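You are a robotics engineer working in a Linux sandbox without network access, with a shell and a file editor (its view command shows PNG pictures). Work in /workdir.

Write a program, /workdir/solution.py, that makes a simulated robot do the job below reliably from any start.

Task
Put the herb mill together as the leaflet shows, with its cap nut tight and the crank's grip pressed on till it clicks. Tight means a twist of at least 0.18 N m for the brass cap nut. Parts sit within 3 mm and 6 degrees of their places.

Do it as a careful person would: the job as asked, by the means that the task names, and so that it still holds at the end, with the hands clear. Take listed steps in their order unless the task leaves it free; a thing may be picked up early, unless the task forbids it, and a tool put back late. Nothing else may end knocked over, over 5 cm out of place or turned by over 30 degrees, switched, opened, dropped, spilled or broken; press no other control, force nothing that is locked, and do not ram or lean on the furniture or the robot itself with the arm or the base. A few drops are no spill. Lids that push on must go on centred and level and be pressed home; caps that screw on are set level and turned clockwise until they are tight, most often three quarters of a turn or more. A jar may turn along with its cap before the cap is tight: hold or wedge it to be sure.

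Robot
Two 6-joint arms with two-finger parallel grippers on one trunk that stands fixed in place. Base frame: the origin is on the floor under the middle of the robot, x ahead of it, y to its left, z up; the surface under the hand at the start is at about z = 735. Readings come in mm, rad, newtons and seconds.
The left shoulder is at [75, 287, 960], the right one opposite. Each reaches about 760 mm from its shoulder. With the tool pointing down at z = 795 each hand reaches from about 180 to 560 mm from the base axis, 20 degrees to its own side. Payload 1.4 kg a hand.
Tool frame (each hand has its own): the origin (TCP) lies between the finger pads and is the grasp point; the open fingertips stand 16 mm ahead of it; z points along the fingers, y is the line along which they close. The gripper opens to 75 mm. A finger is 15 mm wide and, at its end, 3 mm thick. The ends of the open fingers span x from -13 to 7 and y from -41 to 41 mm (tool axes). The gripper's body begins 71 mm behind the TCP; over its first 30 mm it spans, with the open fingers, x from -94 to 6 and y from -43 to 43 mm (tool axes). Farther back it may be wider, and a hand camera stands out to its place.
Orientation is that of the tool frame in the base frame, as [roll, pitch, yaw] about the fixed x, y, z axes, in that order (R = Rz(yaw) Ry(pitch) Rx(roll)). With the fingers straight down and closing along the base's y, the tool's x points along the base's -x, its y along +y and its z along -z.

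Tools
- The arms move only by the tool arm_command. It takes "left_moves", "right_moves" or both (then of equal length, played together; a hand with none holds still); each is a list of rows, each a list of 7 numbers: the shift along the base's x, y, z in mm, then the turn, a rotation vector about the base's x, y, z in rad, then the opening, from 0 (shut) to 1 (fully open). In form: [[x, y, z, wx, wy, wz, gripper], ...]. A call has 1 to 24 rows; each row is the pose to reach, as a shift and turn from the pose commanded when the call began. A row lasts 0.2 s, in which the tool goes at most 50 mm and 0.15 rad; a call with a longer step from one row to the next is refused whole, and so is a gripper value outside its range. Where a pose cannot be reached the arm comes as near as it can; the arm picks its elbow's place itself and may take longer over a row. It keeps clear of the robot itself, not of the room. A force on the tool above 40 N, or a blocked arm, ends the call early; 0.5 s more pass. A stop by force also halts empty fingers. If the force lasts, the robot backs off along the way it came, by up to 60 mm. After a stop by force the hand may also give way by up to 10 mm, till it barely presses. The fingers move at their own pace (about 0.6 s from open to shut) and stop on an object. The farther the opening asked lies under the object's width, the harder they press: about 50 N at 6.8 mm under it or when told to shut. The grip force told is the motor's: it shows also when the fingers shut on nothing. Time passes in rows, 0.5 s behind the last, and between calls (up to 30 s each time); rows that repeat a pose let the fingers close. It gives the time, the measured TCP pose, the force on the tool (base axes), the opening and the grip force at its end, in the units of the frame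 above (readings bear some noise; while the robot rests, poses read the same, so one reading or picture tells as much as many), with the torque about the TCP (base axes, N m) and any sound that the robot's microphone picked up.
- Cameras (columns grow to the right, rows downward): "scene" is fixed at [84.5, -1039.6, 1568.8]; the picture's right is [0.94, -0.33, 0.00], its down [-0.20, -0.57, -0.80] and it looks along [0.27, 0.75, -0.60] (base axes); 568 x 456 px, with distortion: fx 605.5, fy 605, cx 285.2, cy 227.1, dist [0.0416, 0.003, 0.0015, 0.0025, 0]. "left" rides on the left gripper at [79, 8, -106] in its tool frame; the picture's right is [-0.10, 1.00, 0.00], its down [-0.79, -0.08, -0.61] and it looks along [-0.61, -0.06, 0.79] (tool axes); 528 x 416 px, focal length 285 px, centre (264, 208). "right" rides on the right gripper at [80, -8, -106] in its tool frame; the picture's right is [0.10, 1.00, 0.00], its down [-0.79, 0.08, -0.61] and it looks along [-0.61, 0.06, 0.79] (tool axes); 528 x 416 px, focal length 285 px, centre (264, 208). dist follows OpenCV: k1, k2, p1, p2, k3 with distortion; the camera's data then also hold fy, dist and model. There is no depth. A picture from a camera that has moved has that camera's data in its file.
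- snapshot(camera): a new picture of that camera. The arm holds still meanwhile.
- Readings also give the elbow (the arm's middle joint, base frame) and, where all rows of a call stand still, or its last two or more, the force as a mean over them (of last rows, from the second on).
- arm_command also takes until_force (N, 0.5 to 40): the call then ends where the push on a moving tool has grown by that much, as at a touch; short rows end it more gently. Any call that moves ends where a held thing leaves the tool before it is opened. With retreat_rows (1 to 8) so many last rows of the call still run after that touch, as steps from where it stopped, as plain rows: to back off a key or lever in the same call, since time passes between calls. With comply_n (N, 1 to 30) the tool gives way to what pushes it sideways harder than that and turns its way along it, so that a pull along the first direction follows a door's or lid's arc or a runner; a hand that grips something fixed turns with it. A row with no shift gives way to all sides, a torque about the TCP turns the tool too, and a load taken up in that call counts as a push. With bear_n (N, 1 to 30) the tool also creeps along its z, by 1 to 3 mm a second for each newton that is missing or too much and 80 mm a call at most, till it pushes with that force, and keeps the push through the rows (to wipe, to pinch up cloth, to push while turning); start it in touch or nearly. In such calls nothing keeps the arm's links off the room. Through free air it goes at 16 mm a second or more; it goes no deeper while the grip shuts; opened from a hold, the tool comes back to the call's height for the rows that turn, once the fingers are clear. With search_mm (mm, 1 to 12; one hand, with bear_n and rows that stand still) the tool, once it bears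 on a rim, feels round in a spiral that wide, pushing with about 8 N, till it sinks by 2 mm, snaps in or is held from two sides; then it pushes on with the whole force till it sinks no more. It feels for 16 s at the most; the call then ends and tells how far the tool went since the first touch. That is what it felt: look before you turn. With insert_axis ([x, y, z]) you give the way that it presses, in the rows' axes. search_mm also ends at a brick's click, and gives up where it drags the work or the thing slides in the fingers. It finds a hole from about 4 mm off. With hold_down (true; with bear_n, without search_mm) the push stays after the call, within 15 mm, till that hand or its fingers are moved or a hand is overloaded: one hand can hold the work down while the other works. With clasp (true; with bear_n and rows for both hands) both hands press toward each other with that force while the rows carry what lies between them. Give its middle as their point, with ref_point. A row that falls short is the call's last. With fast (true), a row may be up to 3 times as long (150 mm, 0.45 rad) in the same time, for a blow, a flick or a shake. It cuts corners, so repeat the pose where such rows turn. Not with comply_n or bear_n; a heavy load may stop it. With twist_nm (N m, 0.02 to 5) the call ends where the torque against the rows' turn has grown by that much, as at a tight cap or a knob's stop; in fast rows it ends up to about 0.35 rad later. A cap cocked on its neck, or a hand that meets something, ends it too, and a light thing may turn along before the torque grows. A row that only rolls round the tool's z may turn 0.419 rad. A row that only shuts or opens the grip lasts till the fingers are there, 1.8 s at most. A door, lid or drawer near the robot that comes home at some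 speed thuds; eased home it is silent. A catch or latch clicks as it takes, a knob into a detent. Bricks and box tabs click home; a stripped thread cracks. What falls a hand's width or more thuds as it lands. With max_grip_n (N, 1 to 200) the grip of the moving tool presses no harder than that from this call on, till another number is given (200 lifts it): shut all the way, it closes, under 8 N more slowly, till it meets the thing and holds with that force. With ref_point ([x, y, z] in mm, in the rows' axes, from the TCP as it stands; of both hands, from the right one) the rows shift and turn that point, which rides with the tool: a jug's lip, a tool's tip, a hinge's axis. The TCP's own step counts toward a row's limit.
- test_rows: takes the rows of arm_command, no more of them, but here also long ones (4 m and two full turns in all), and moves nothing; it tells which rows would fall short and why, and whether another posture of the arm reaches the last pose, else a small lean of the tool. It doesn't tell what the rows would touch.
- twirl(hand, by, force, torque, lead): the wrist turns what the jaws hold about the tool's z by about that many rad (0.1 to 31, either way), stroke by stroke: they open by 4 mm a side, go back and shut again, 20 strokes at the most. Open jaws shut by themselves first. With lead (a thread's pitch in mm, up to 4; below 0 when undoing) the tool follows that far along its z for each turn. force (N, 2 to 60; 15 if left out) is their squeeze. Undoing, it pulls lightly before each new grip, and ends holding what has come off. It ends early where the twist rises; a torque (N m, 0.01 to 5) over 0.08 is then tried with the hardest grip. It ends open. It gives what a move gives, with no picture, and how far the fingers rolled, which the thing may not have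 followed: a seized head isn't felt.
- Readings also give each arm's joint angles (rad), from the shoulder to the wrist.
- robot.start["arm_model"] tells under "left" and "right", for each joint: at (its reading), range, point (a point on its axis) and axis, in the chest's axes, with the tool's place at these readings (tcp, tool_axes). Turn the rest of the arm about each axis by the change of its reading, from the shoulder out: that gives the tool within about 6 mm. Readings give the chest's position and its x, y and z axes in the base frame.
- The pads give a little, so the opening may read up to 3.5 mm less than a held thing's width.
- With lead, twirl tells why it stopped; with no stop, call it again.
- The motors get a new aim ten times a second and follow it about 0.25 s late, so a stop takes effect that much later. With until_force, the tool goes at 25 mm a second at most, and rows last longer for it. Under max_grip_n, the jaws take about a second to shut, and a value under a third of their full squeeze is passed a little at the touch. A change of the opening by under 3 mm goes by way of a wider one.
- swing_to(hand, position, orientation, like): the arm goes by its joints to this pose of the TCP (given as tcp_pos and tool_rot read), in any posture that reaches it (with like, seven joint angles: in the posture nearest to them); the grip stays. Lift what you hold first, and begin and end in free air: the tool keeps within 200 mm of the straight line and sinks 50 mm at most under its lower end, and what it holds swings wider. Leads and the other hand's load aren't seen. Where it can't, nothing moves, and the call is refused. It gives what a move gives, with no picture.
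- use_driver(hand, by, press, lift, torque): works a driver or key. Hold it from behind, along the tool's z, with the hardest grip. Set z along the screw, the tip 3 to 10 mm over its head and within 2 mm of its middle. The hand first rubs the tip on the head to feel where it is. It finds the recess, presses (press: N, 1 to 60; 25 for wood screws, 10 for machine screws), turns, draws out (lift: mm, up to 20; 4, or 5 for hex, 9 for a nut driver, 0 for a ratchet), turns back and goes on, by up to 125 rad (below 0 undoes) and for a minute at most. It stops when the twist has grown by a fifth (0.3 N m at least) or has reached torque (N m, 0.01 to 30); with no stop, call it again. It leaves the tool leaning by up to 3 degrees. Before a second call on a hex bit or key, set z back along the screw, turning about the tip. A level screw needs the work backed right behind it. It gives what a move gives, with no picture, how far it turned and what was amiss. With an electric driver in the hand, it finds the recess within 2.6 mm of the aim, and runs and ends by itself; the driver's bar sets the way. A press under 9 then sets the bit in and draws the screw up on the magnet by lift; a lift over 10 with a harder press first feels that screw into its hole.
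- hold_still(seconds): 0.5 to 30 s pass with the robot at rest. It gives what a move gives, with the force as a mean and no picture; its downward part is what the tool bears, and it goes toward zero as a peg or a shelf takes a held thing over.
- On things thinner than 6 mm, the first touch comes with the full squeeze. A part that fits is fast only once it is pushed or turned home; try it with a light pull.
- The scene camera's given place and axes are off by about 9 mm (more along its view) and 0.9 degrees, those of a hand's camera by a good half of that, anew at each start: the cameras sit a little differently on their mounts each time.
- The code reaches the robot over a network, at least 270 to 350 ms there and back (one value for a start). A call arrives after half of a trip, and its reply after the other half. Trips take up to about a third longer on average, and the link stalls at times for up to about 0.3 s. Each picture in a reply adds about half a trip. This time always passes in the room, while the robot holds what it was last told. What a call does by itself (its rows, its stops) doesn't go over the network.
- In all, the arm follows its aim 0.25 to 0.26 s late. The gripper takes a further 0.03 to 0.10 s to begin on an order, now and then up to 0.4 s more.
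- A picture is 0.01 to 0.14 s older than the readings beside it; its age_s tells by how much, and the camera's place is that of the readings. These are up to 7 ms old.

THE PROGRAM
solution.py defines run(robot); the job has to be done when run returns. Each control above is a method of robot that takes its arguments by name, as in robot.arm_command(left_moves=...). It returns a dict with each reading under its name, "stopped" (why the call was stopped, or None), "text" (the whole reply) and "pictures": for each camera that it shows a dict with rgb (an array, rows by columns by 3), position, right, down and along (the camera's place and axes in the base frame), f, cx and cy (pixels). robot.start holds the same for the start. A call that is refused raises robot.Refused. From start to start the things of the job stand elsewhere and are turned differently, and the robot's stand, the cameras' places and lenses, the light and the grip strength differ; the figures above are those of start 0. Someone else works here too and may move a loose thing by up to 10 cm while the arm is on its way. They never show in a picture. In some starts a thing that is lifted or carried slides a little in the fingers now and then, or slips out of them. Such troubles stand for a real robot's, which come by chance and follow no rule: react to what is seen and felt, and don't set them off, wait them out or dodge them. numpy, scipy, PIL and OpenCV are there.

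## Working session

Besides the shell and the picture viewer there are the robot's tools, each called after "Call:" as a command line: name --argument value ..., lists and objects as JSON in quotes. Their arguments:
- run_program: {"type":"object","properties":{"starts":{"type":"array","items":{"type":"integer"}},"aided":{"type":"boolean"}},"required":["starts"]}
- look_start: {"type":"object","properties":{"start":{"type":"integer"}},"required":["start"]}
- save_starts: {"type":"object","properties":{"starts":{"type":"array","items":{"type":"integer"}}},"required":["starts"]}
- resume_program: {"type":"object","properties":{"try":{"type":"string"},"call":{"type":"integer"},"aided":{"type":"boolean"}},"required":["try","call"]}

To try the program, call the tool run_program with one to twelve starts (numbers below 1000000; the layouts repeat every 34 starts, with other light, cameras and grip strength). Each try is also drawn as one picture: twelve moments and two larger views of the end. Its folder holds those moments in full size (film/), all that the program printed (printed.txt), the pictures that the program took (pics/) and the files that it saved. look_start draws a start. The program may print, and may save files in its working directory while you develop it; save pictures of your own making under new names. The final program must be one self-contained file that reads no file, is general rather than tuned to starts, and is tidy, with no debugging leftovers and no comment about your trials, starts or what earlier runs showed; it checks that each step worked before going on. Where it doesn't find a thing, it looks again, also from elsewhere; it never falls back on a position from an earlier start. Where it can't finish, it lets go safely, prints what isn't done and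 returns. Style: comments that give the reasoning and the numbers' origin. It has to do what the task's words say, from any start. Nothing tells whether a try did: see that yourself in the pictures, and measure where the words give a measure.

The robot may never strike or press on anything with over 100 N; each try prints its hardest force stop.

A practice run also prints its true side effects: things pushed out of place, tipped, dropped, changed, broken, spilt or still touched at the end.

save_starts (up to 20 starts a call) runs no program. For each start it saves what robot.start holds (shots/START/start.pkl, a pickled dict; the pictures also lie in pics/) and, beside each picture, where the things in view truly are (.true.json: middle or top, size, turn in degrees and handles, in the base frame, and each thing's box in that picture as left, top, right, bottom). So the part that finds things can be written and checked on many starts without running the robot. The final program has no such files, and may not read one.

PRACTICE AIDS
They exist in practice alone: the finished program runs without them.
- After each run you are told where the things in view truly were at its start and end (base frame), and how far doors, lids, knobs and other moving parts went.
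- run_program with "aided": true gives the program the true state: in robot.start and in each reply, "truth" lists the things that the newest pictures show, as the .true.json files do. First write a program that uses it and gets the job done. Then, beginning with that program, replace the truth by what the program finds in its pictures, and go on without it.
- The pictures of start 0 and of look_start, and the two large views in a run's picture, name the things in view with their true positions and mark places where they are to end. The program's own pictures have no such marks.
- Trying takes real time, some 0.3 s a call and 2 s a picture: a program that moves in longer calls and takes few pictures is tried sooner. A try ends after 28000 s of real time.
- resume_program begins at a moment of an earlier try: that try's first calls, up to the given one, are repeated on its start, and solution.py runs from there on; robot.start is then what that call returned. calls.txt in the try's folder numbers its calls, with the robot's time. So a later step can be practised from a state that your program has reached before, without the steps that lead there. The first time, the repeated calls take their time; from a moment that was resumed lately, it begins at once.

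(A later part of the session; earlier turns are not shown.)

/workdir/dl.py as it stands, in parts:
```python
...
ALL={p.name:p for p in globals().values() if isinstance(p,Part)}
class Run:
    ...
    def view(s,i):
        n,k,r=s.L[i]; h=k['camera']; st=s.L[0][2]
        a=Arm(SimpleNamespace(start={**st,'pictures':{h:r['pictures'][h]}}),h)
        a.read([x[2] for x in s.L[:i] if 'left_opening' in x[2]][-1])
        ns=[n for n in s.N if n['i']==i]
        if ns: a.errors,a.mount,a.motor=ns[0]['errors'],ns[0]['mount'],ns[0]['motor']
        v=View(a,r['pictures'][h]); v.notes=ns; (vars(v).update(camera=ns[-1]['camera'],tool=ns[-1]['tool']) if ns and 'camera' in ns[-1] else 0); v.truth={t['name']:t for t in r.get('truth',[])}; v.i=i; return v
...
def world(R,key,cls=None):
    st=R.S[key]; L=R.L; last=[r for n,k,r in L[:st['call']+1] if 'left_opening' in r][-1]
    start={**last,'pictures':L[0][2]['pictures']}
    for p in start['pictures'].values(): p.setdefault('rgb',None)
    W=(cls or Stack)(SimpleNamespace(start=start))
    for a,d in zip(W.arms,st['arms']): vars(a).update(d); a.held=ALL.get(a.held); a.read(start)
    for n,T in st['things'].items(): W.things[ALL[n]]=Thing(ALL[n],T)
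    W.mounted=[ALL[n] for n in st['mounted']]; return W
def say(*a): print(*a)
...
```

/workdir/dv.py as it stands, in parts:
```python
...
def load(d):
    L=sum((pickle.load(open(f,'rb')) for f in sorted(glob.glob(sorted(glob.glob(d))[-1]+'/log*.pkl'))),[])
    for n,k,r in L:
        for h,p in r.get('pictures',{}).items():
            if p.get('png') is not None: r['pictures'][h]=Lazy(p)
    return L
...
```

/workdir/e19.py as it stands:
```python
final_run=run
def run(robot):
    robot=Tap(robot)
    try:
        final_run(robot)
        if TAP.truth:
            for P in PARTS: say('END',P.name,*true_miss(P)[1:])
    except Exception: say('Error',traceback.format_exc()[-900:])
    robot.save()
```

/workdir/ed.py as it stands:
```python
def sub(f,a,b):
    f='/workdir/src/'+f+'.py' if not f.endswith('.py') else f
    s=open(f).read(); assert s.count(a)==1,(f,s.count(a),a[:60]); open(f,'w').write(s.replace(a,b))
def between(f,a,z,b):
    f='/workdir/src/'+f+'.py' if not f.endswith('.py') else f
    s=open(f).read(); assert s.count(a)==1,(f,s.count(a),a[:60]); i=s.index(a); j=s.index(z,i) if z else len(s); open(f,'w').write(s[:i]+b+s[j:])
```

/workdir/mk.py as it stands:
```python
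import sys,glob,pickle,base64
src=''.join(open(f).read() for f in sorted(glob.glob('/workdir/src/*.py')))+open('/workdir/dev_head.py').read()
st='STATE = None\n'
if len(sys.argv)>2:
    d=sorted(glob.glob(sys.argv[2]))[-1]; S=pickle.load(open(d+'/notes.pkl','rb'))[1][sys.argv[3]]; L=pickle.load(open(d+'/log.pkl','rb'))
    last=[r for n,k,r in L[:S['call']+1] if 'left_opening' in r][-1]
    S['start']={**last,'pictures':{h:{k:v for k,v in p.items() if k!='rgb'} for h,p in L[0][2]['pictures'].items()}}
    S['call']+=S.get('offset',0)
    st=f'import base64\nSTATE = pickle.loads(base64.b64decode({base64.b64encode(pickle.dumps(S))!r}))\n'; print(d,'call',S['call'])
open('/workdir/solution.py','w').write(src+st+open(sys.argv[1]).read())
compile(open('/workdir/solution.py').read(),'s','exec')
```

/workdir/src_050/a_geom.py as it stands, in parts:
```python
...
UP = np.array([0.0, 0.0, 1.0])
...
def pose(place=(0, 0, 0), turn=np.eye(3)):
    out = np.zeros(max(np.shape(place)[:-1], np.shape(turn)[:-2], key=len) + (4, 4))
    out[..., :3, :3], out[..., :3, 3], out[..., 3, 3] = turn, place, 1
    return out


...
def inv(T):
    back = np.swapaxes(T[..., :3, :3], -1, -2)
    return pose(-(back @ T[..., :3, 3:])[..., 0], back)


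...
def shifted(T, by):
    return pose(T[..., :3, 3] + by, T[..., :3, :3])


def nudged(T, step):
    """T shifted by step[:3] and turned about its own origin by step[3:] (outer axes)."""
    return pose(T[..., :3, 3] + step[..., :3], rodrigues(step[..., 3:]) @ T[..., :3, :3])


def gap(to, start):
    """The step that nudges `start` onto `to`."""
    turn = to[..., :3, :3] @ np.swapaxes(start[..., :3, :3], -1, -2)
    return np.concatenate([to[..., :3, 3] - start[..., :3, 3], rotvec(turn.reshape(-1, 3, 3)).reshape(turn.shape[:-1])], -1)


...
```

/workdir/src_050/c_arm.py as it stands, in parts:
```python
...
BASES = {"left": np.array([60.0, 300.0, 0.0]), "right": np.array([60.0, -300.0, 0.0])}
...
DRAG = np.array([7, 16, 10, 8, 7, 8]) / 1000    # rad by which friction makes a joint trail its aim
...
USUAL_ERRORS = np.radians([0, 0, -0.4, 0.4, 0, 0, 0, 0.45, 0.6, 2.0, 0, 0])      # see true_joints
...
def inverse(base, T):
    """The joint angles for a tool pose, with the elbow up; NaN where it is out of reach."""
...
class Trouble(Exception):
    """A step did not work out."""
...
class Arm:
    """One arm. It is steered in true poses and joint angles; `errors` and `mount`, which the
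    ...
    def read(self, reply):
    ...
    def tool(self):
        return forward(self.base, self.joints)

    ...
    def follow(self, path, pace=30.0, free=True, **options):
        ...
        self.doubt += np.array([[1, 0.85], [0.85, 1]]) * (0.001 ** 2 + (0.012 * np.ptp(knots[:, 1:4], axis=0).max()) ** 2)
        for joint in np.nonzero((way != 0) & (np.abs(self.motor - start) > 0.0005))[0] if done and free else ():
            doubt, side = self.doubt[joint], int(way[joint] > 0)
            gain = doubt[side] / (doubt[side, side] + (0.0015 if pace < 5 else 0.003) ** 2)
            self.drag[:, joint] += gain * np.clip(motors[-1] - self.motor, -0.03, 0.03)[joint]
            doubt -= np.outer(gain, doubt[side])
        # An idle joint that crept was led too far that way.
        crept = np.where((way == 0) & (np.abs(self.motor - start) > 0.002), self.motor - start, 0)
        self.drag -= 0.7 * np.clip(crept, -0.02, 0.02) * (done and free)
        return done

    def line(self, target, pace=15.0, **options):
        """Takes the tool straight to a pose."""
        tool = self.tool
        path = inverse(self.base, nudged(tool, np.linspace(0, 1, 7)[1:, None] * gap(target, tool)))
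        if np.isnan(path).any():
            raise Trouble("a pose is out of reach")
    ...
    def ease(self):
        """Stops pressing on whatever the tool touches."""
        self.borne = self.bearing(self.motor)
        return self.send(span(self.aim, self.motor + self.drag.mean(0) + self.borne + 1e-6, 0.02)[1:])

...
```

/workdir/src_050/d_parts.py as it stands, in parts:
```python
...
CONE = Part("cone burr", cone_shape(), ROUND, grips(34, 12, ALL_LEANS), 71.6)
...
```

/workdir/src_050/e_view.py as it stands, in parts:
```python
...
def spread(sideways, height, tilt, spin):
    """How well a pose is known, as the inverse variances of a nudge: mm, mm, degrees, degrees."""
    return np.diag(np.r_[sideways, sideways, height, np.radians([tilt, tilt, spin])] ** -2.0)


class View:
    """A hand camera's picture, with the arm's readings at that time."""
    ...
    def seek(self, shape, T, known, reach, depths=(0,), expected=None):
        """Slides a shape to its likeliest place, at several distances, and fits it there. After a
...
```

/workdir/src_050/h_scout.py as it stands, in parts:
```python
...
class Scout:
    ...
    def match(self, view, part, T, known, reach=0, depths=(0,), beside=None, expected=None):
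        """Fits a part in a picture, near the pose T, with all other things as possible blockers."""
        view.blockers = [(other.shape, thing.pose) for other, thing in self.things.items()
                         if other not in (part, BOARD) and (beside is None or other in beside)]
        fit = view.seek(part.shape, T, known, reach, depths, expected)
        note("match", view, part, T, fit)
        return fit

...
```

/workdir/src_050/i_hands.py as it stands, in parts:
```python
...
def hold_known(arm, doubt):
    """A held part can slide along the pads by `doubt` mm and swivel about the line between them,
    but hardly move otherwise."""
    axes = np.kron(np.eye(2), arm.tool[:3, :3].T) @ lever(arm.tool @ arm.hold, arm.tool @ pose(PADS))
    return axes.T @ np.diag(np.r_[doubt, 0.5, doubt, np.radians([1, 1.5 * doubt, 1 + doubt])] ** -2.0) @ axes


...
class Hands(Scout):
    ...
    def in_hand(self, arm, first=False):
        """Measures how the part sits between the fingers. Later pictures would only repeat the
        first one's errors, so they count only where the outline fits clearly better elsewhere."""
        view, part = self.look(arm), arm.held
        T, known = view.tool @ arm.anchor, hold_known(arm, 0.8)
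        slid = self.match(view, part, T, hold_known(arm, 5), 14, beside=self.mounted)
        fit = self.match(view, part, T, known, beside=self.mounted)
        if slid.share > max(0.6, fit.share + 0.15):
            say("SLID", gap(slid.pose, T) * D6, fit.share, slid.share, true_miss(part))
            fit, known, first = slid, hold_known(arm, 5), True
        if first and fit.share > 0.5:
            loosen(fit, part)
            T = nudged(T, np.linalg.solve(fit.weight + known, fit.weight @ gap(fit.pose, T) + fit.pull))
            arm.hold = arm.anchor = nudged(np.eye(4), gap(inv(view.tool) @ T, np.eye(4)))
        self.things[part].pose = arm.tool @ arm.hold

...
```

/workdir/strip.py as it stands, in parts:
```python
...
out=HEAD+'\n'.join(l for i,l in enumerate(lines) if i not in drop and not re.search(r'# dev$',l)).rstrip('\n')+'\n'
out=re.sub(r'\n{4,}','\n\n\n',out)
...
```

View /workdir/v/a.png

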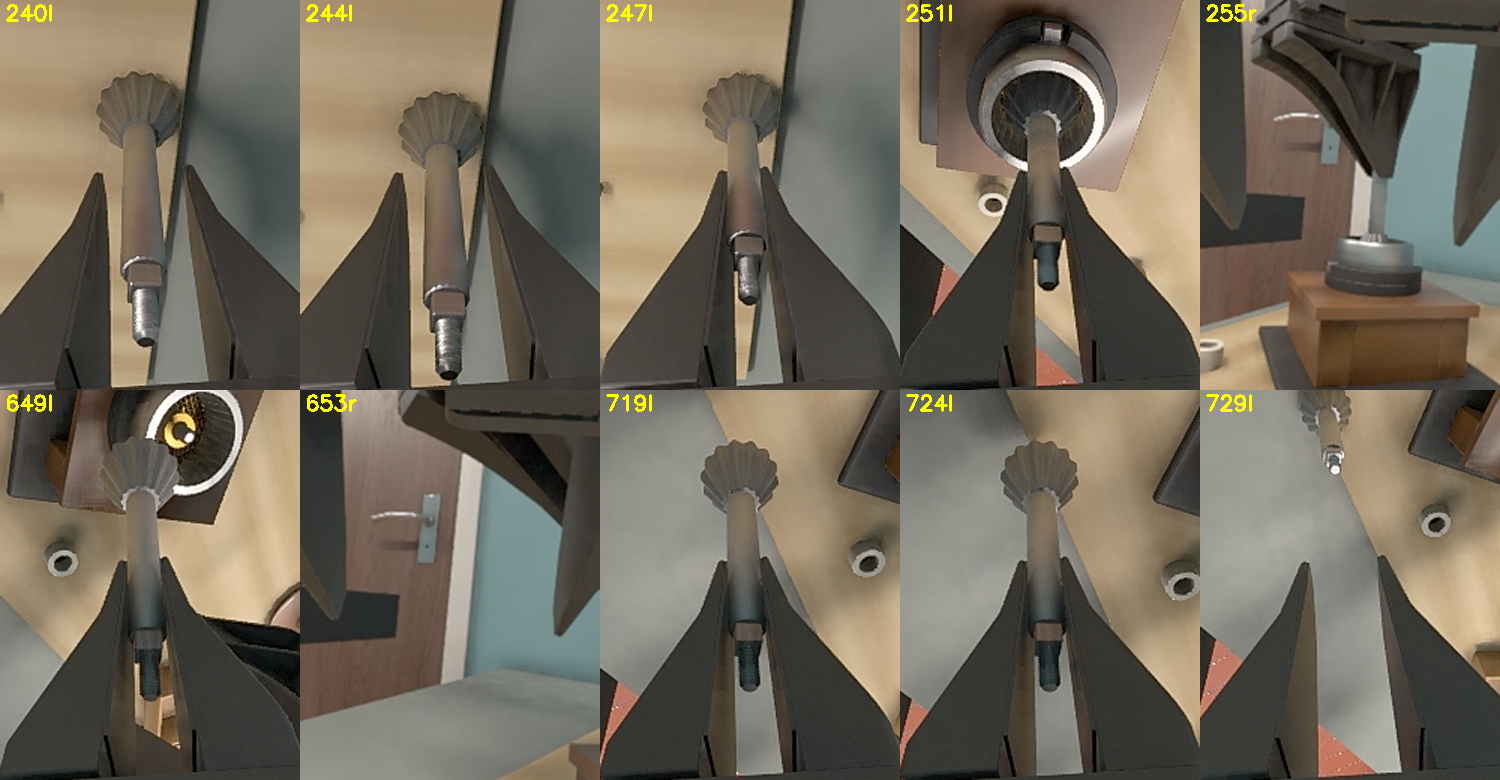

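```bash
cd /workdir; export OPENBLAS_NUM_THREADS=1; grep -n -B2 "^DRAG\|^STIFFNESS" src/c_arm.py; cat > n7.py <<'EOF'
from dl import *
import json
D=[]
for d in sorted(glob.glob('runs/04[3-6]_start*')):
    if not os.path.exists(d+'/notes.pkl'): continue
    N,S=pickle.load(open(d+'/notes.pkl','rb'))
    D+=[a['drag'] for s in S.values() for a in s['arms']]
D=np.array(D)-np.array([-DRAG,DRAG]); np.set_printoptions(precision=3)
print(len(D)); print('max',np.abs(D).max(0)); print('99',np.percentile(np.abs(D),99,axis=0))
np.set_printoptions(precision=1)
# the slid cone
R=Run('runs/046_start103'); W=world(R,'putting the cone burr in place',Job); a=W.arms[0]; a.errors=USUAL_ERRORS*0
for i in (244,247,251,719):
    j=json.load(open(f'runs/050_start125/pics/{i}_left.json')); j['rgb']=cv2.imread(f'runs/050_start125/pics/{i}_left.png')[:,:,::-1].copy()
    cam=pose(j['position'],Rotation.from_matrix(np.c_[j['right'],j['down'],j['along']]).as_matrix())
    a.mount=a.mount_seen; a.motor=inverse(a.base,cam@inv(a.mount)); v=View(a,j); v.blockers=[]
    a.held=CONE; a.hold=a.anchor=inv([g for g in CONE.grips if g.lean==0][0].tool); a.opening=10; v=View(a,j); T=v.tool@a.hold; v.blockers=[]
    f=v.seek(CONE.shape,T,hold_known(a,0.8),0); out=[('fit',round(f.share,2))]
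    for drop in (0,12,24,36):
        f=v.seek(CONE.shape,shifted(T,-drop*UP),hold_known(a,5),14); out.append((drop,round(f.share,2),int(f.length),gap(f.pose,T)[:3]))
    print(i,out)
EOF
python3 n7.py
```

```text
9-JOINT_LOW = np.array([-2.58, -1.536, 0.035, -1.536, -1.536, -2.059])
10-JOINT_HIGH = np.array([2.58, 2.059, 3.054, 1.536, 1.536, 2.059])
11:DRAG = np.array([7, 16, 10, 8, 7, 8]) / 1000    # rad by which friction makes a joint trail its aim
12:STIFFNESS = np.array([80, 55, 55, 10, 10, 10]) * 1000      # N mm a radian, from each joint's lag under a load
918
max [[0.019 0.054 0.028 0.019 0.055 0.027]
 [0.027 0.031 0.037 0.031 0.062 0.043]]
99 [[0.019 0.054 0.028 0.019 0.055 0.027]
 [0.027 0.031 0.037 0.031 0.062 0.043]]
244 [('fit', np.float32(0.41)), (0, np.float32(0.64), 413, array([ 7.7,  2.6, -5.1])), (12, np.float32(0.41), 347, array([ 6.5,  1.3, -8.7])), (24, np.float32(0.48), 620, array([ -4.3,   3.9, -22.1])), (36, np.float32(0.36), 549, array([  1.6,   5.9, -38.2]))]
247 [('fit', np.float32(0.43)), (0, np.float32(0.5), 553, array([-0.4,  3.7, -8.5])), (12, np.float32(0.5), 585, array([  1.7,   3.2, -13.7])), (24, np.float32(0.63), 559, array([  6.8,   2. , -26.6])), (36, np.float32(0.58), 543, array([  8.9,   1.9, -34.6]))]
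251 [('fit', np.float32(0.46)), (0, np.float32(0.6), 588, array([ 4.1, -2.1,  1.2])), (12, np.float32(0.66), 626, array([  3.6,   2.7, -15.7])), (24, np.float32(0.6), 583, array([ -0.6,  -4.5, -23.3])), (36, np.float32(0.67), 551, array([ -3.4,  -7.3, -33.9]))]
719 [('fit', np.float32(0.27)), (0, np.float32(0.43), 661, array([ 6.4,  3.1, -4.2])), (12, np.float32(0.48), 637, array([  2.9,   3.1, -21.5])), (24, np.float32(0.68), 552, array([ -2. ,  -4.1, -36.6])), (36, np.float32(0.62), 539, array([ -3.2,  -5.5, -39.5]))]
```

```bash
cd /workdir; export OPENBLAS_NUM_THREADS=1; cat > n8.py <<'EOF'
from dl import *
import sys
n=0;t0=time.time()
for d in sorted(glob.glob('runs/046_start*'))[int(sys.argv[1])::2]+sorted(glob.glob('runs/045_start*'))[int(sys.argv[1])::2]:
    R=Run(d); by={}
    for x in R.N: by.setdefault(x['i'],[]).append(x)
    for i,ns in by.items():
        if len(ns)==2 and all(x['held'] for x in ns) and np.allclose(ns[0]['T'],ns[1]['T']):
            v=R.view(i); a=v.arm; P=ALL[ns[0]['part']]; T=ns[0]['T']; a.hold=inv(v.tool)@T
            v.blockers=[(ALL[b].shape,B) for b,B in ns[0]['blockers']]
            fs=[v.seek(P.shape,shifted(T,-drop*UP),hold_known(a,5),14) for drop in (12,24)]; n+=1
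            s0,s1=ns[1]['share'],ns[0]['share']; f=max(fs,key=lambda f:f.share)
            if f.share>max(0.55,s0+0.08) and f.share>s1: print(d[-8:],i,P.name,f'fit {s0:.2f}/{int(ns[1]["length"])} slid {s1:.2f} new {f.share:.2f}/{int(f.length)}',gap(f.pose,T)[:3],gap(ns[0]['pose'],T)[:3])
print(n,time.time()-t0)
EOF
(timeout 200 python3 n8.py 0 > v/n8a.txt 2>&1 &) ; timeout 200 python3 n8.py 1; sleep 3; cat v/n8a.txt
```

```text
start103 293 red hopper fit 0.37/1507 slid 0.53 new 0.59/1452 [ 1.7 -6.  -4.2] [ 3.5  0.7 -0.3]
_start60 270 cone burr fit 0.56/629 slid 0.58 new 0.71/582 [-0.2  1.  -1.8] [ 0.5  1.  -0.2]
183 26.30388617515564
176 25.735431432724
```

```bash
cd /workdir; export OPENBLAS_NUM_THREADS=1; cat > p13.py <<'EOF'
from ed import *
sub('i_hands','''        slid = self.match(view, part, T, hold_known(arm, 5), 14, beside=self.mounted)
        fit = self.match(view, part, T, known, beside=self.mounted)
        if slid.share > max(0.6, fit.share + 0.15):
            say("SLID", gap(slid.pose, T) * D6, fit.share, slid.share, true_miss(part))
            fit, known, first = slid, hold_known(arm, 5), True
''','''        fit = self.match(view, part, T, known, beside=self.mounted)
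        # A part that slides sinks under its weight, and the cone has 70 mm of shaft to slide along.
        starts = [shifted(T, -sunk * UP) for sunk in range(0, 41 if part is CONE else 11, 10)]
        fits = [self.match(view, part, start, hold_known(arm, 5), 14, beside=self.mounted) for start in starts]
        best = np.argmax([each.share - 0.01 * k for k, each in enumerate(fits)])
        if fits[best].share > max(0.6, fit.share + 0.15):
            say("SLID", gap(fits[best].pose, T) * D6, fit.share, fits[best].share, true_miss(part))
            T, fit, known, first = starts[best], fits[best], hold_known(arm, 5), True
''')
sub('c_arm','''        self.drag -= 0.7 * np.clip(crept, -0.02, 0.02) * (done and free)
''','''        self.drag -= 0.7 * np.clip(crept, -0.02, 0.02) * (done and free)
        # Friction and sag account for 0.06 rad at most. A joint that seems to need far more is
        # blocked, and more lead would only shove what is in the way.
        if np.abs(self.drag - [-DRAG, DRAG]).max() > 0.11:
            self.drag = np.array([-DRAG, DRAG])
            self.ease()
            raise Trouble(f"something holds up the {self.hand} hand")
''')
EOF
python3 p13.py; cat > n9.py <<'EOF'
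from dl import *
import json
D6=np.array([1,1,1,57.3,57.3,57.3])
def true_miss(p): return ''
R=Run('runs/046_start103'); W=world(R,'putting the cone burr in place',Job); a=W.arms[0]; a.errors=USUAL_ERRORS*0; W.mounted=[]
for i in (247,251,719):
    j=json.load(open(f'runs/050_start125/pics/{i}_left.json')); j['rgb']=cv2.imread(f'runs/050_start125/pics/{i}_left.png')[:,:,::-1].copy()
    cam=pose(j['position'],Rotation.from_matrix(np.c_[j['right'],j['down'],j['along']]).as_matrix())
    a.mount=a.mount_seen; a.motor=inverse(a.base,cam@inv(a.mount)); a.held=None; a.opening=10; v=View(a,j); v.blockers=[]
    T=v.tool@inv([g for g in CONE.grips if g.lean==0][0].tool)
    f=max((v.seek(CONE.shape,shifted(T,-s*UP),spread(6,6,4,3),16) for s in range(0,45,4)),key=lambda f:f.share)
    f=v.seek(CONE.shape,f.pose,spread(6,6,4,3),3)
    print(i,'best',f.share,gap(f.pose,T)*D6)
    for up in (8,16,24,32):
        a.held=CONE; a.hold=a.anchor=inv(v.tool)@shifted(f.pose,up*UP); W.look=lambda arm: v
        W.in_hand(a,i==247); print('   ',up,'left over',gap(v.tool@a.hold,f.pose)*D6)
L=[]
for d in sorted(glob.glob('runs/046_start*')):
    R=Run(d); A={h:Arm(SimpleNamespace(start=R.L[0][2]),h) for h in BASES}; cmd={}; m=[]
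    for n,k,r in R.L:
        if 'left_opening' not in r: continue
        for h,x in A.items():
            x.read(r)
            if n=='swing_to' and k['hand']==h: cmd[h]=pose(k['position'],Rotation.from_euler('xyz',k['orientation']).as_matrix())
            if n=='arm_command' and h+'_moves' in k and h in cmd:
                if r['stopped'] or any('out of reach' in q for q in r): cmd.pop(h); continue
                cmd[h]=nudged(cmd[h],np.array(k[h+'_moves'][-1][:6])); m.append(np.abs(inverse(x.base,cmd[h])-x.motor))
    m=np.nan_to_num(np.array(m)); print(d[-8:],(1000*m.max(0)).astype(int),(m.max(1)>0.1).sum(),len(m))
EOF
python3 n9.py
```

```text
247 best 0.6477225 [ 10.9   1.8 -34.   -0.5  -0.3   0. ]Traceback (most recent call last):
  File "/workdir/n9.py", line 16, in <module>
    W.in_hand(a,i==247); print('   ',up,'left over',gap(v.tool@a.hold,f.pose)*D6)
    ~~~~~~~~~^^^^^^^^^^
  File "/workdir/src/i_hands.py", line 60, in in_hand
    say("SLID", gap(fits[best].pose, T) * D6, fit.share, fits[best].share, true_miss(part))
                                          ^^
NameError: name 'D6' is not defined
```

```bash
cd /workdir; export OPENBLAS_NUM_THREADS=1; cat >> dl.py <<'EOF'
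D6=np.array([1,1,1,57.3,57.3,57.3])
def true_miss(p): return ''
EOF
python3 n9.py
```

```text
247 best 0.6477225 [ 10.9   1.8 -34.   -0.5  -0.3   0. ]
SLID [ 0.2 -0.2 -8.2 -0.4 -0.3  1.2] 0.5802672 0.75438356 
    8 left over [ 0.4  0.2 -0.6  0.  -0.3  0.8]
SLID [ -0.   -0.2 -15.6  -0.4  -0.6   1.1] 0.35323757 0.7839798 
    16 left over [ 0.5  0.2 -0.5  0.  -0.7  0.7]
SLID [  0.6  -0.1 -24.6  -0.3  -2.    0.7] 0.37273043 0.79633003 
    24 left over [ 1.2  0.3 -1.7  0.2 -1.9  0.7]
SLID [  0.9  -0.1 -33.1  -0.3  -2.   -0.1] 0.41839415 0.81256694 
    32 left over [ 1.6  0.3 -2.4  0.2 -2.   0.2]
251 best 0.6874519 [  4.4   3.7 -13.6   2.3  -0.9  -0.1]
    8 left over [ 0.  0.  8.  0. -0.  0.]
    16 left over [ 0. -0. 16.  0. -0.  0.]
    24 left over [ 0.  0. 24.  0. -0.  0.]
SLID [  3.    0.8  -2.7  -0.3  -0.5 -11.9] 0.49681678 0.73486423 
    32 left over [ 0.9  1.  28.7  0.8  0.7 -3.9]
719 best 0.6655394 [ -4.1  -6.5 -42.    0.6   0.8  -0. ]
SLID [ 0.6  0.7 -6.2  1.2 -1.  -0.2] 0.46864486 0.68439597 
    8 left over [ 0.9  1.4  2.9  1.3 -0.8  0.5]
SLID [  1.4   1.6 -12.3   3.1  -2.4  -0. ] 0.47973037 0.68633795 
    16 left over [ 1.9  3.1  6.   3.3 -2.   1.1]
SLID [  0.2   0.3 -23.3   0.5  -0.4   0.3] 0.38190818 0.6853899 
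    24 left over [ 0.4  0.6  1.3  0.6 -0.3  0.5]
SLID [  2.1   2.8 -26.1   5.3  -3.3   3.7] 0.3018098 0.810224 
    32 left over [ 3.   4.5  8.7  5.5 -3.1  4.3]
start102 [ 27 116  57  75  65  56] 1 775
start103 [ 35 111  67  67  55 113] 4 632
start107 [ 45 130  58 128  52 108] 6 816
start109 [ 28 129  50  80  77  71] 2 756
start111 [ 37 119  57  45  36  96] 1 574
start113 [ 31 132  74 112  81 105] 5 689
start114 [ 32 121  91  64 113 100] 5 716
start116 [32 98 97 81 64 71] 0 625
```

```bash
cd /workdir; export OPENBLAS_NUM_THREADS=1; cat > p14.py <<'EOF'
from ed import *
sub('i_hands','''        starts = [shifted(T, -sunk * UP) for sunk in range(0, 41 if part is CONE else 11, 10)]
        fits = [self.match(view, part, start, hold_known(arm, 5), 14, beside=self.mounted) for start in starts]
        best = np.argmax([each.share - 0.01 * k for k, each in enumerate(fits)])
        if fits[best].share > max(0.6, fit.share + 0.15):
            say("SLID", gap(fits[best].pose, T) * D6, fit.share, fits[best].share, true_miss(part))
            T, fit, known, first = starts[best], fits[best], hold_known(arm, 5), True
''','''        slid = max((self.match(view, part, shifted(T, -sunk * UP), hold_known(arm, 5), 14, beside=self.mounted)
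                    for sunk in range(0, 41 if part is CONE else 11, 10)), key=lambda found: found.share)
        if slid.share > max(0.6, fit.share + 0.15):
            say("SLID", gap(slid.pose, T) * D6, fit.share, slid.share, true_miss(part))
            T = shifted(T, min(gap(slid.pose, T)[2], 0) * UP)
            fit, known, first = slid, hold_known(arm, 5), True
''')
EOF
python3 p14.py; sed -i 's/^L=\[\]$/raise SystemExit/' n9.py; python3 n9.py | grep -v SLID; cat > n10.py <<'EOF'
from dl import *
import sys
n=0;t0=time.time()
for d in sorted(glob.glob('runs/04[4-6]_start*'))[int(sys.argv[1])::2]:
    if not os.path.exists(d+'/notes.pkl'): continue
    R=Run(d); by={}
    for x in R.N: by.setdefault(x['i'],[]).append(x)
    for i,ns in by.items():
        if len(ns)==2 and all(x['held'] for x in ns) and np.allclose(ns[0]['T'],ns[1]['T']):
            v=R.view(i); a=v.arm; P=ALL[ns[0]['part']]; T=ns[0]['T']; a.hold=inv(v.tool)@T
            v.blockers=[(ALL[b].shape,B) for b,B in ns[0]['blockers']]
            fs=[v.seek(P.shape,shifted(T,-drop*UP),hold_known(a,5),14) for drop in range(10,41 if P is CONE else 11,10)]; n+=1
            s0,s1=ns[1]['share'],ns[0]['share']; f=max(fs,key=lambda f:f.share)
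            if f.share>max(0.6,s0+0.12) and f.share>s1: print(d[-12:],i,P.name,f'fit {s0:.2f}/{int(ns[1]["length"])} slid {s1:.2f} new {f.share:.2f}/{int(f.length)}',gap(f.pose,T)[:3],gap(ns[0]['pose'],T)[:3])
print(n,time.time()-t0)
EOF
(timeout 200 python3 n10.py 0 > v/n8a.txt 2>&1 &) ; timeout 200 python3 n10.py 1; sleep 4; cat v/n8a.txt; python3 mk.py e19.py; (Q=1 timeout 300 python3 fake.py 23 2>&1 | tail -5)
```

```text
247 best 0.6477225 [ 10.9   1.8 -34.   -0.5  -0.3   0. ]
    8 left over [ 0.2  0.2 -0.2  0.  -0.2  1.1]
    16 left over [-0.1  0.2  0.4  0.1 -0.5  1.5]
    24 left over [ 0.4  0.3 -0.6  0.2 -1.7  1.7]
    32 left over [ 0.7  0.3 -1.   0.2 -1.8  1.4]
251 best 0.6874519 [  4.4   3.7 -13.6   2.3  -0.9  -0.1]
    8 left over [ 0.  0.  8.  0. -0.  0.]
    16 left over [ 0. -0. 16.  0. -0.  0.]
    24 left over [ -3.1  -4.2 -12.    0.7  -2.1   6.3]
    32 left over [ 0.9  0.7 28.5  0.8  0.6 -3.4]
719 best 0.6655394 [ -4.1  -6.5 -42.    0.6   0.8  -0. ]
    8 left over [ 0.3  0.7  1.7  1.2 -0.7 -0.7]
    16 left over [ 0.3  0.6  1.3  1.  -0.6 -0.6]
    24 left over [ 0.1  0.2  0.6  0.5 -0.3 -0.2]
    32 left over [ 1.7  2.3  5.5  5.1 -2.8  1.8]
/044_start66 187 mill body fit 0.62/3260 slid 0.80 new 0.81/3231 [ 1.9  0.4 -0.4] [ 1.8  0.4 -0.3]
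/045_start40 115 red hopper fit 0.48/1309 slid 0.87 new 0.88/1254 [-0.1 -2.3  0.2] [-0.1 -2.3  0.2]
/045_start60 270 cone burr fit 0.56/629 slid 0.58 new 0.75/596 [-0.2  1.   0.1] [ 0.5  1.  -0.2]
046_start103 95 red hopper fit 0.47/1508 slid 0.57 new 0.77/1513 [-0.8  2.6 -1.2] [-1.4  1.5 -0.6]
046_start103 293 red hopper fit 0.37/1507 slid 0.53 new 0.72/1462 [ 4.3 -4.6 -1.7] [ 3.5  0.7 -0.3]
346 30.82555389404297
/044_start47 227 brass screen fit 0.27/884 slid 0.56 new 0.65/874 [ 0.8 -0.5 -9.6] [-0.5 -0.  -6.3]
/044_start47 230 brass screen fit 0.31/874 slid 0.73 new 0.74/885 [-0.5  0.4 -8.1] [-0.4  0.6 -7.8]
317 28.09959650039673
The cap nut is down, and has stood a twist of 0.50 N m.
The grip has clicked as it was put on.
The herb mill is put together.
## 23 calls 692 robot s 1149 cpu 39
[4 1/2] station [410. 190. 744.] -135 []
```

```bash
cd /workdir; rm -rf src_051; cp -r src src_051; python3 strip.py solution.py; cp solution.py final_051.py; diff final_050.py final_051.py
```

```text
unused ['_', 'run']
undefined []
long []
2722 lines
495a496,501
>         # Friction and sag account for 0.06 rad at most. A joint that seems to need far more is
>         # blocked, and more lead would only shove what is in the way.
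>         if np.abs(self.drag - [-DRAG, DRAG]).max() > 0.11:
>             self.drag = np.array([-DRAG, DRAG])
>             self.ease()
>             raise Trouble(f"something holds up the {self.hand} hand")
1779d1784
<         slid = self.match(view, part, T, hold_known(arm, 5), 14, beside=self.mounted)
1780a1786,1788
>         # A part that slides sinks under its weight, and the cone has 70 mm of shaft to slide along.
>         slid = max((self.match(view, part, shifted(T, -sunk * UP), hold_known(arm, 5), 14, beside=self.mounted)
>                     for sunk in range(0, 41 if part is CONE else 11, 10)), key=lambda found: found.share)
1781a1790
>             T = shifted(T, min(gap(slid.pose, T)[2], 0) * UP)
```

Call:
run_program --starts '[159,140,142,144,146,156,160,162]' --aided false

```text
start 159: the program ran to its end; ended at 1986 s after 891 calls; force stops 0; side effects: none; picture: runs/051_start159/film.png
truly, at the start (base frame, mm): mill body middle [493.0, 56.0, 786.0], turned 26.0 degrees; brass screen middle [306.0, 61.0, 751.0], turned -148.0 degrees; ring burr middle [306.0, 349.0, 759.0], turned 106.0 degrees; cone burr middle [333.0, 447.0, 799.0], turned -92.0 degrees; red hopper middle [543.0, 281.0, 769.0], turned 51.0 degrees; hopper lid middle [486.0, -104.0, 756.0], turned -90.0 degrees; white spacer middle [314.0, 126.0, 751.0], turned -114.0 degrees; crank middle [589.0, -194.0, 748.0], turned 70.0 degrees; catch box middle [312.0, -99.0, 763.0], turned -27.0 degrees; brass cap nut middle [362.0, -6.0, 754.0], turned 14.0 degrees; mill work board middle [411.0, 66.0, 745.0], turned -90.0 degrees
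truly, at the end (base frame, mm): mill body middle [401.0, 197.0, 786.0], turned -132.0 degrees; red hopper middle [402.0, 196.0, 848.0], turned 48.0 degrees; hopper lid middle [401.0, 196.0, 879.0], turned -118.0 degrees; white spacer middle [401.0, 195.0, 899.0], turned -148.0 degrees; crank middle [379.0, 170.0, 919.0], turned -132.0 degrees; catch box middle [385.0, 211.0, 773.0], turned -132.0 degrees; brass cap nut middle [401.0, 195.0, 925.0], turned 122.0 degrees; crank grip middle [355.0, 144.0, 931.0], turned -148.0 degrees; mill work board middle [412.0, 66.0, 745.0], turned -90.0 degrees
truly, parts that move: door lever turns from 0 (shut) to 40 (open) degrees: -0 at the start, -0 to -0 on the way, -0 at the end
The cap nut is down, and has stood a twist of 0.53 N m.
The grip has clicked as it was put on.
The herb mill is put together.

start 140: the program ran to its end; ended at 2073 s after 965 calls; force stops 0; side effects: none; picture: runs/051_start140/film.png
truly, at the start (base frame, mm): mill body middle [433.0, -20.0, 786.0], turned -92.0 degrees; brass screen middle [565.0, 12.0, 751.0], turned -102.0 degrees; ring burr middle [337.0, 145.0, 759.0], turned 169.0 degrees; cone burr middle [464.0, 336.0, 799.0], turned -45.0 degrees; red hopper middle [532.0, 175.0, 769.0], turned -54.0 degrees; hopper lid middle [629.0, -345.0, 754.0], turned -7.0 degrees; white spacer middle [647.0, 184.0, 742.0], turned -69.0 degrees; crank middle [391.0, -393.0, 757.0], turned -46.0 degrees; catch box middle [327.0, -220.0, 763.0], turned -168.0 degrees; brass cap nut middle [638.0, -96.0, 745.0], turned -126.0 degrees; crank grip middle [328.0, -83.0, 762.0], turned -168.0 degrees; mill work board middle [461.0, -34.0, 745.0], turned -90.0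 degrees
truly, at the end (base frame, mm): mill body middle [398.0, 112.0, 786.0], turned -144.0 degrees; red hopper middle [398.0, 112.0, 848.0], turned -29.0 degrees; hopper lid middle [397.0, 112.0, 879.0], turned -7.0 degrees; white spacer middle [397.0, 111.0, 899.0], turned -37.0 degrees; crank middle [369.0, 91.0, 919.0], turned -144.0 degrees; catch box middle [384.0, 131.0, 773.0], turned -143.0 degrees; brass cap nut middle [396.0, 111.0, 925.0], turned 111.0 degrees; crank grip middle [341.0, 71.0, 931.0], turned -102.0 degrees
The cap nut is down, and has stood a twist of 0.95 N m.
The grip has clicked as it was put on.
The herb mill is put together.

start 142: the program ran to its end; ended at 2168 s after 968 calls; force stops 0; side effects: none; picture: runs/051_start142/film.png
truly, at the start (base frame, mm): mill body middle [509.0, 9.0, 784.0], turned -72.0 degrees; brass screen middle [300.0, -129.0, 751.0], turned -49.0 degrees; ring burr middle [407.0, 162.0, 759.0], turned 70.0 degrees; cone burr middle [263.0, 318.0, 799.0], turned -105.0 degrees; red hopper middle [448.0, 282.0, 769.0], turned -155.0 degrees; hopper lid middle [469.0, -147.0, 756.0], turned 79.0 degrees; white spacer middle [292.0, 397.0, 751.0], turned -24.0 degrees; crank middle [329.0, -342.0, 757.0], turned -16.0 degrees; catch box middle [232.0, 0.0, 763.0], turned -60.0 degrees; brass cap nut middle [383.0, -3.0, 754.0], turned -167.0 degrees; crank grip middle [462.0, -307.0, 762.0], turned -163.0 degrees; mill work board middle [358.0, 15.0, 745.0], turned -92.0 degrees
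truly, at the end (base frame, mm): mill body middle [409.0, 157.0, 786.0], turned -135.0 degrees; red hopper middle [409.0, 157.0, 848.0], turned -63.0 degrees; hopper lid middle [408.0, 157.0, 879.0], turned 85.0 degrees; white spacer middle [408.0, 157.0, 899.0], turned -160.0 degrees; crank middle [385.0, 133.0, 919.0], turned -134.0 degrees; catch box middle [393.0, 172.0, 773.0], turned -135.0 degrees; brass cap nut middle [408.0, 156.0, 925.0], turned 87.0 degrees; crank grip middle [360.0, 108.0, 932.0], turned -61.0 degrees; mill work board middle [359.0, 15.0, 745.0], turned -92.0 degrees
Mishap: the red hopper is not where it was.
The cap nut is down, and has stood a twist of 0.71 N m.
The grip has clicked as it was put on.
Mishap: the catch box is not all the way in.
The herb mill is put together.

start 144: the program ran to its end; ended at 1879 s after 862 calls; force stops 0; side effects: none; picture: runs/051_start144/film.png
truly, at the start (base frame, mm): mill body middle [418.0, 44.0, 786.0], turned 105.0 degrees; brass screen middle [265.0, 115.0, 751.0], turned 169.0 degrees; ring burr middle [421.0, 357.0, 759.0], turned -67.0 degrees; cone burr middle [279.0, 29.0, 799.0], turned 77.0 degrees; red hopper middle [298.0, 314.0, 769.0], turned 122.0 degrees; hopper lid middle [361.0, -247.0, 756.0], turned 141.0 degrees; white spacer middle [307.0, 408.0, 751.0], turned 167.0 degrees; crank middle [184.0, -335.0, 757.0], turned -89.0 degrees; catch box middle [232.0, -102.0, 763.0], turned -70.0 degrees; brass cap nut middle [394.0, -360.0, 754.0], turned 101.0 degrees; crank grip middle [473.0, -251.0, 753.0], turned -14.0 degrees; mill work board middle [311.0, 16.0, 745.0], turned -90.0 degrees
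truly, at the end (base frame, mm): mill body middle [393.0, 152.0, 786.0], turned -149.0 degrees; red hopper middle [393.0, 152.0, 848.0], turned -157.0 degrees; hopper lid middle [392.0, 152.0, 879.0], turned 92.0 degrees; white spacer middle [391.0, 152.0, 899.0], turned -43.0 degrees; crank middle [363.0, 134.0, 919.0], turned -148.0 degrees; catch box middle [383.0, 171.0, 773.0], turned -149.0 degrees; brass cap nut middle [390.0, 151.0, 925.0], turned 17.0 degrees; crank grip middle [333.0, 115.0, 931.0], turned 90.0 degrees; mill work board middle [311.0, 16.0, 745.0], turned -90.0 degrees
The cap nut is down, and has stood a twist of 0.78 N m.
The grip has clicked as it was put on.
The herb mill is put together.

start 146: the program ran to its end; ended at 2335 s after 1079 calls; force stops 0; side effects: none; picture: runs/051_start146/film.png
truly, at the start (base frame, mm): mill body middle [563.0, 87.0, 784.0], turned -60.0 degrees; brass screen middle [342.0, 260.0, 751.0], turned -94.0 degrees; ring burr middle [316.0, 95.0, 759.0], turned -119.0 degrees; cone burr middle [280.0, 178.0, 799.0], turned -58.0 degrees; red hopper middle [538.0, 432.0, 769.0], turned -53.0 degrees; hopper lid middle [483.0, -83.0, 756.0], turned -89.0 degrees; white spacer middle [308.0, 422.0, 751.0], turned -136.0 degrees; crank middle [326.0, -190.0, 760.0], turned 163.0 degrees; catch box middle [526.0, -199.0, 763.0], turned 6.0 degrees; brass cap nut middle [344.0, -273.0, 754.0], turned 156.0 degrees; crank grip middle [442.0, -211.0, 762.0], turned 72.0 degrees; mill work board middle [405.0, 86.0, 745.0], turned -89.0 degrees
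truly, at the end (base frame, mm): mill body middle [399.0, 129.0, 786.0], turned -130.0 degrees; ring burr middle [400.0, 128.0, 820.0], turned -129.0 degrees; red hopper middle [399.0, 128.0, 848.0], turned -82.0 degrees; hopper lid middle [398.0, 128.0, 879.0], turned -123.0 degrees; crank middle [376.0, 102.0, 919.0], turned -131.0 degrees; catch box middle [383.0, 143.0, 773.0], turned -130.0 degrees; brass cap nut middle [397.0, 127.0, 925.0], turned -25.0 degrees; crank grip middle [353.0, 75.0, 931.0], turned 150.0 degrees; mill work board middle [406.0, 85.0, 745.0], turned -89.0 degrees
truly, parts that move: door lever turns from 0 (shut) to 40 (open) degrees: -0 at the start, -0 to -0 on the way, -0 at the end
The cap nut is down, and has stood a twist of 0.44 N m.
The grip has clicked as it was put on.
Mishap: the catch box is not all the way in.
The herb mill is put together.

start 156: the program ran to its end; ended at 1746 s after 812 calls; force stops 1, the hardest at 40 N; side effects: none; picture: runs/051_start156/film.png
truly, at the start (base frame, mm): mill body middle [632.0, -22.0, 783.0], turned -67.0 degrees; brass screen middle [661.0, 143.0, 742.0], turned -85.0 degrees; ring burr middle [412.0, 162.0, 759.0], turned 85.0 degrees; cone burr middle [480.0, 204.0, 799.0], turned 59.0 degrees; red hopper middle [601.0, 337.0, 769.0], turned -30.0 degrees; hopper lid middle [695.0, -312.0, 748.0], turned -21.0 degrees; white spacer middle [351.0, 26.0, 751.0], turned 124.0 degrees; crank middle [358.0, -161.0, 757.0], turned -159.0 degrees; catch box middle [397.0, -63.0, 763.0], turned 3.0 degrees; brass cap nut middle [502.0, 23.0, 754.0], turned 105.0 degrees; crank grip middle [327.0, -298.0, 762.0], turned -165.0 degrees; mill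 work board middle [456.0, 6.0, 745.0], turned -90.0 degrees
truly, at the end (base frame, mm): mill body middle [428.0, 144.0, 786.0], turned -136.0 degrees; cone burr middle [428.0, 143.0, 871.0], turned -47.0 degrees; red hopper middle [428.0, 144.0, 848.0], turned 14.0 degrees; hopper lid middle [429.0, 143.0, 879.0], turned 45.0 degrees; white spacer middle [429.0, 144.0, 899.0], turned -130.0 degrees; crank middle [349.0, -148.0, 757.0], turned -158.0 degrees; catch box middle [397.0, -63.0, 763.0], turned 3.0 degrees; brass cap nut middle [498.0, 17.0, 754.0], turned 97.0 degrees; crank grip middle [327.0, -299.0, 762.0], turned -165.0 degrees
truly, parts that move: door lever turns from 0 (shut) to 40 (open) degrees: -0 at the start, -0 to -0 on the way, -0 at the end
Mishap: the cone burr slipped out of the fingers.
Mishap: the mill body is not where it was.
Mishap: the red hopper slipped out of the fingers.
Mishap: the arm was stopped on its way.
Mishap: the arm was stopped on its way.
Mishap: the arm was stopped on its way.
Mishap: the arm was stopped on its way.
Mishap: the arm was stopped on its way.
Mishap: the arm was stopped on its way.
Mishap: the arm was stopped on its way.
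Mishap: the arm was stopped on its way.
Mishap: the arm was stopped on its way.
Not done: putting the crank in place (the arm was stopped on its way); putting the brass cap nut in place; tightening the cap nut; putting the crank grip in place; pressing the grip on; putting the catch box in place; pushing the catch box home; setting the crank straight

start 160: the program ran to its end; ended at 2692 s after 1221 calls; force stops 0; side effects: none; picture: runs/051_start160/film.png
truly, at the start (base frame, mm): mill body middle [592.0, 34.0, 782.0], turned 177.0 degrees; brass screen middle [304.0, 27.0, 751.0], turned -144.0 degrees; ring burr middle [273.0, 281.0, 759.0], turned -86.0 degrees; cone burr middle [455.0, 350.0, 799.0], turned 129.0 degrees; red hopper middle [572.0, 290.0, 767.0], turned -109.0 degrees; hopper lid middle [592.0, -169.0, 753.0], turned -28.0 degrees; white spacer middle [240.0, 201.0, 742.0], turned -51.0 degrees; crank middle [245.0, -81.0, 748.0], turned -85.0 degrees; catch box middle [307.0, -291.0, 763.0], turned -167.0 degrees; brass cap nut middle [391.0, -187.0, 754.0], turned 34.0 degrees; crank grip middle [436.0, -313.0, 762.0], turned 46.0 degrees; mill work board middle [411.0, 66.0, 745.0], turned -90.0 degrees
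truly, at the end (base frame, mm): mill body middle [401.0, 160.0, 786.0], turned -133.0 degrees; red hopper middle [401.0, 160.0, 848.0], turned -153.0 degrees; hopper lid middle [401.0, 160.0, 879.0], turned 18.0 degrees; white spacer middle [401.0, 160.0, 899.0], turned -148.0 degrees; crank middle [378.0, 135.0, 919.0], turned -133.0 degrees; catch box middle [384.0, 176.0, 773.0], turned -132.0 degrees; brass cap nut middle [400.0, 159.0, 925.0], turned 43.0 degrees; crank grip middle [353.0, 110.0, 932.0], turned 6.0 degrees; mill work board middle [411.0, 66.0, 745.0], turned -90.0 degrees
Mishap: no hand can take the white spacer where it lies.
Mishap: no hand can take the white spacer where it lies.
Mishap: the fingers missed the white spacer.
Mishap: the cap nut is not tight.
Mishap: the cap nut is not tight.
Mishap: the fingers have slipped off the nut.
Mishap: the arm was stopped on its way.
The cap nut is down, and has stood a twist of 0.56 N m.
The grip has clicked as it was put on.
The herb mill is put together.

start 162: the program ran to its end; ended at 2255 s after 1018 calls; force stops 0; side effects: none; picture: runs/051_start162/film.png
truly, at the start (base frame, mm): mill body middle [315.0, -78.0, 786.0], turned -178.0 degrees; brass screen middle [240.0, 76.0, 751.0], turned 2.0 degrees; ring burr middle [406.0, 193.0, 759.0], turned 113.0 degrees; cone burr middle [190.0, -25.0, 799.0], turned 0.0 degrees; red hopper middle [268.0, 325.0, 768.0], turned -72.0 degrees; hopper lid middle [484.0, 43.0, 754.0], turned -60.0 degrees; white spacer middle [316.0, 174.0, 751.0], turned 115.0 degrees; crank middle [200.0, -353.0, 761.0], turned -69.0 degrees; catch box middle [324.0, -449.0, 763.0], turned -169.0 degrees; brass cap nut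 middle [281.0, -329.0, 754.0], turned -28.0 degrees; crank grip middle [419.0, -167.0, 762.0], turned -145.0 degrees; mill work board middle [313.0, -87.0, 745.0], turned -91.0 degrees; mill leaflet middle [711.0, -67.0, 868.0], turned -95.0 degrees
truly, at the end (base frame, mm): mill body middle [386.0, 183.0, 786.0], turned -150.0 degrees; red hopper middle [386.0, 182.0, 848.0], turned -151.0 degrees; hopper lid middle [385.0, 182.0, 879.0], turned -128.0 degrees; white spacer middle [385.0, 182.0, 899.0], turned 178.0 degrees; crank middle [356.0, 165.0, 919.0], turned -150.0 degrees; catch box middle [376.0, 202.0, 773.0], turned -150.0 degrees; brass cap nut middle [384.0, 181.0, 925.0], turned 71.0 degrees; crank grip middle [325.0, 147.0, 931.0], turned -40.0 degrees; mill work board middle [313.0, -87.0, 745.0], turned -91.0 degrees; door lever middle [-111.0, 572.0, 1021.0], turned to -0.0 degrees (shut 0.0, open 40.0)
truly, parts that move: door lever turns from 0 (shut) to 40 (open) degrees: -0 at the start, -0 to -0 on the way, -0 at the end
Mishap: the crank is not where it was.
Mishap: no hand can take the crank where it lies.
Mishap: the crank slipped out of the fingers.
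The cap nut is down, and has stood a twist of 0.86 N m.
The grip has clicked as it was put on.
The herb mill is put together.
```

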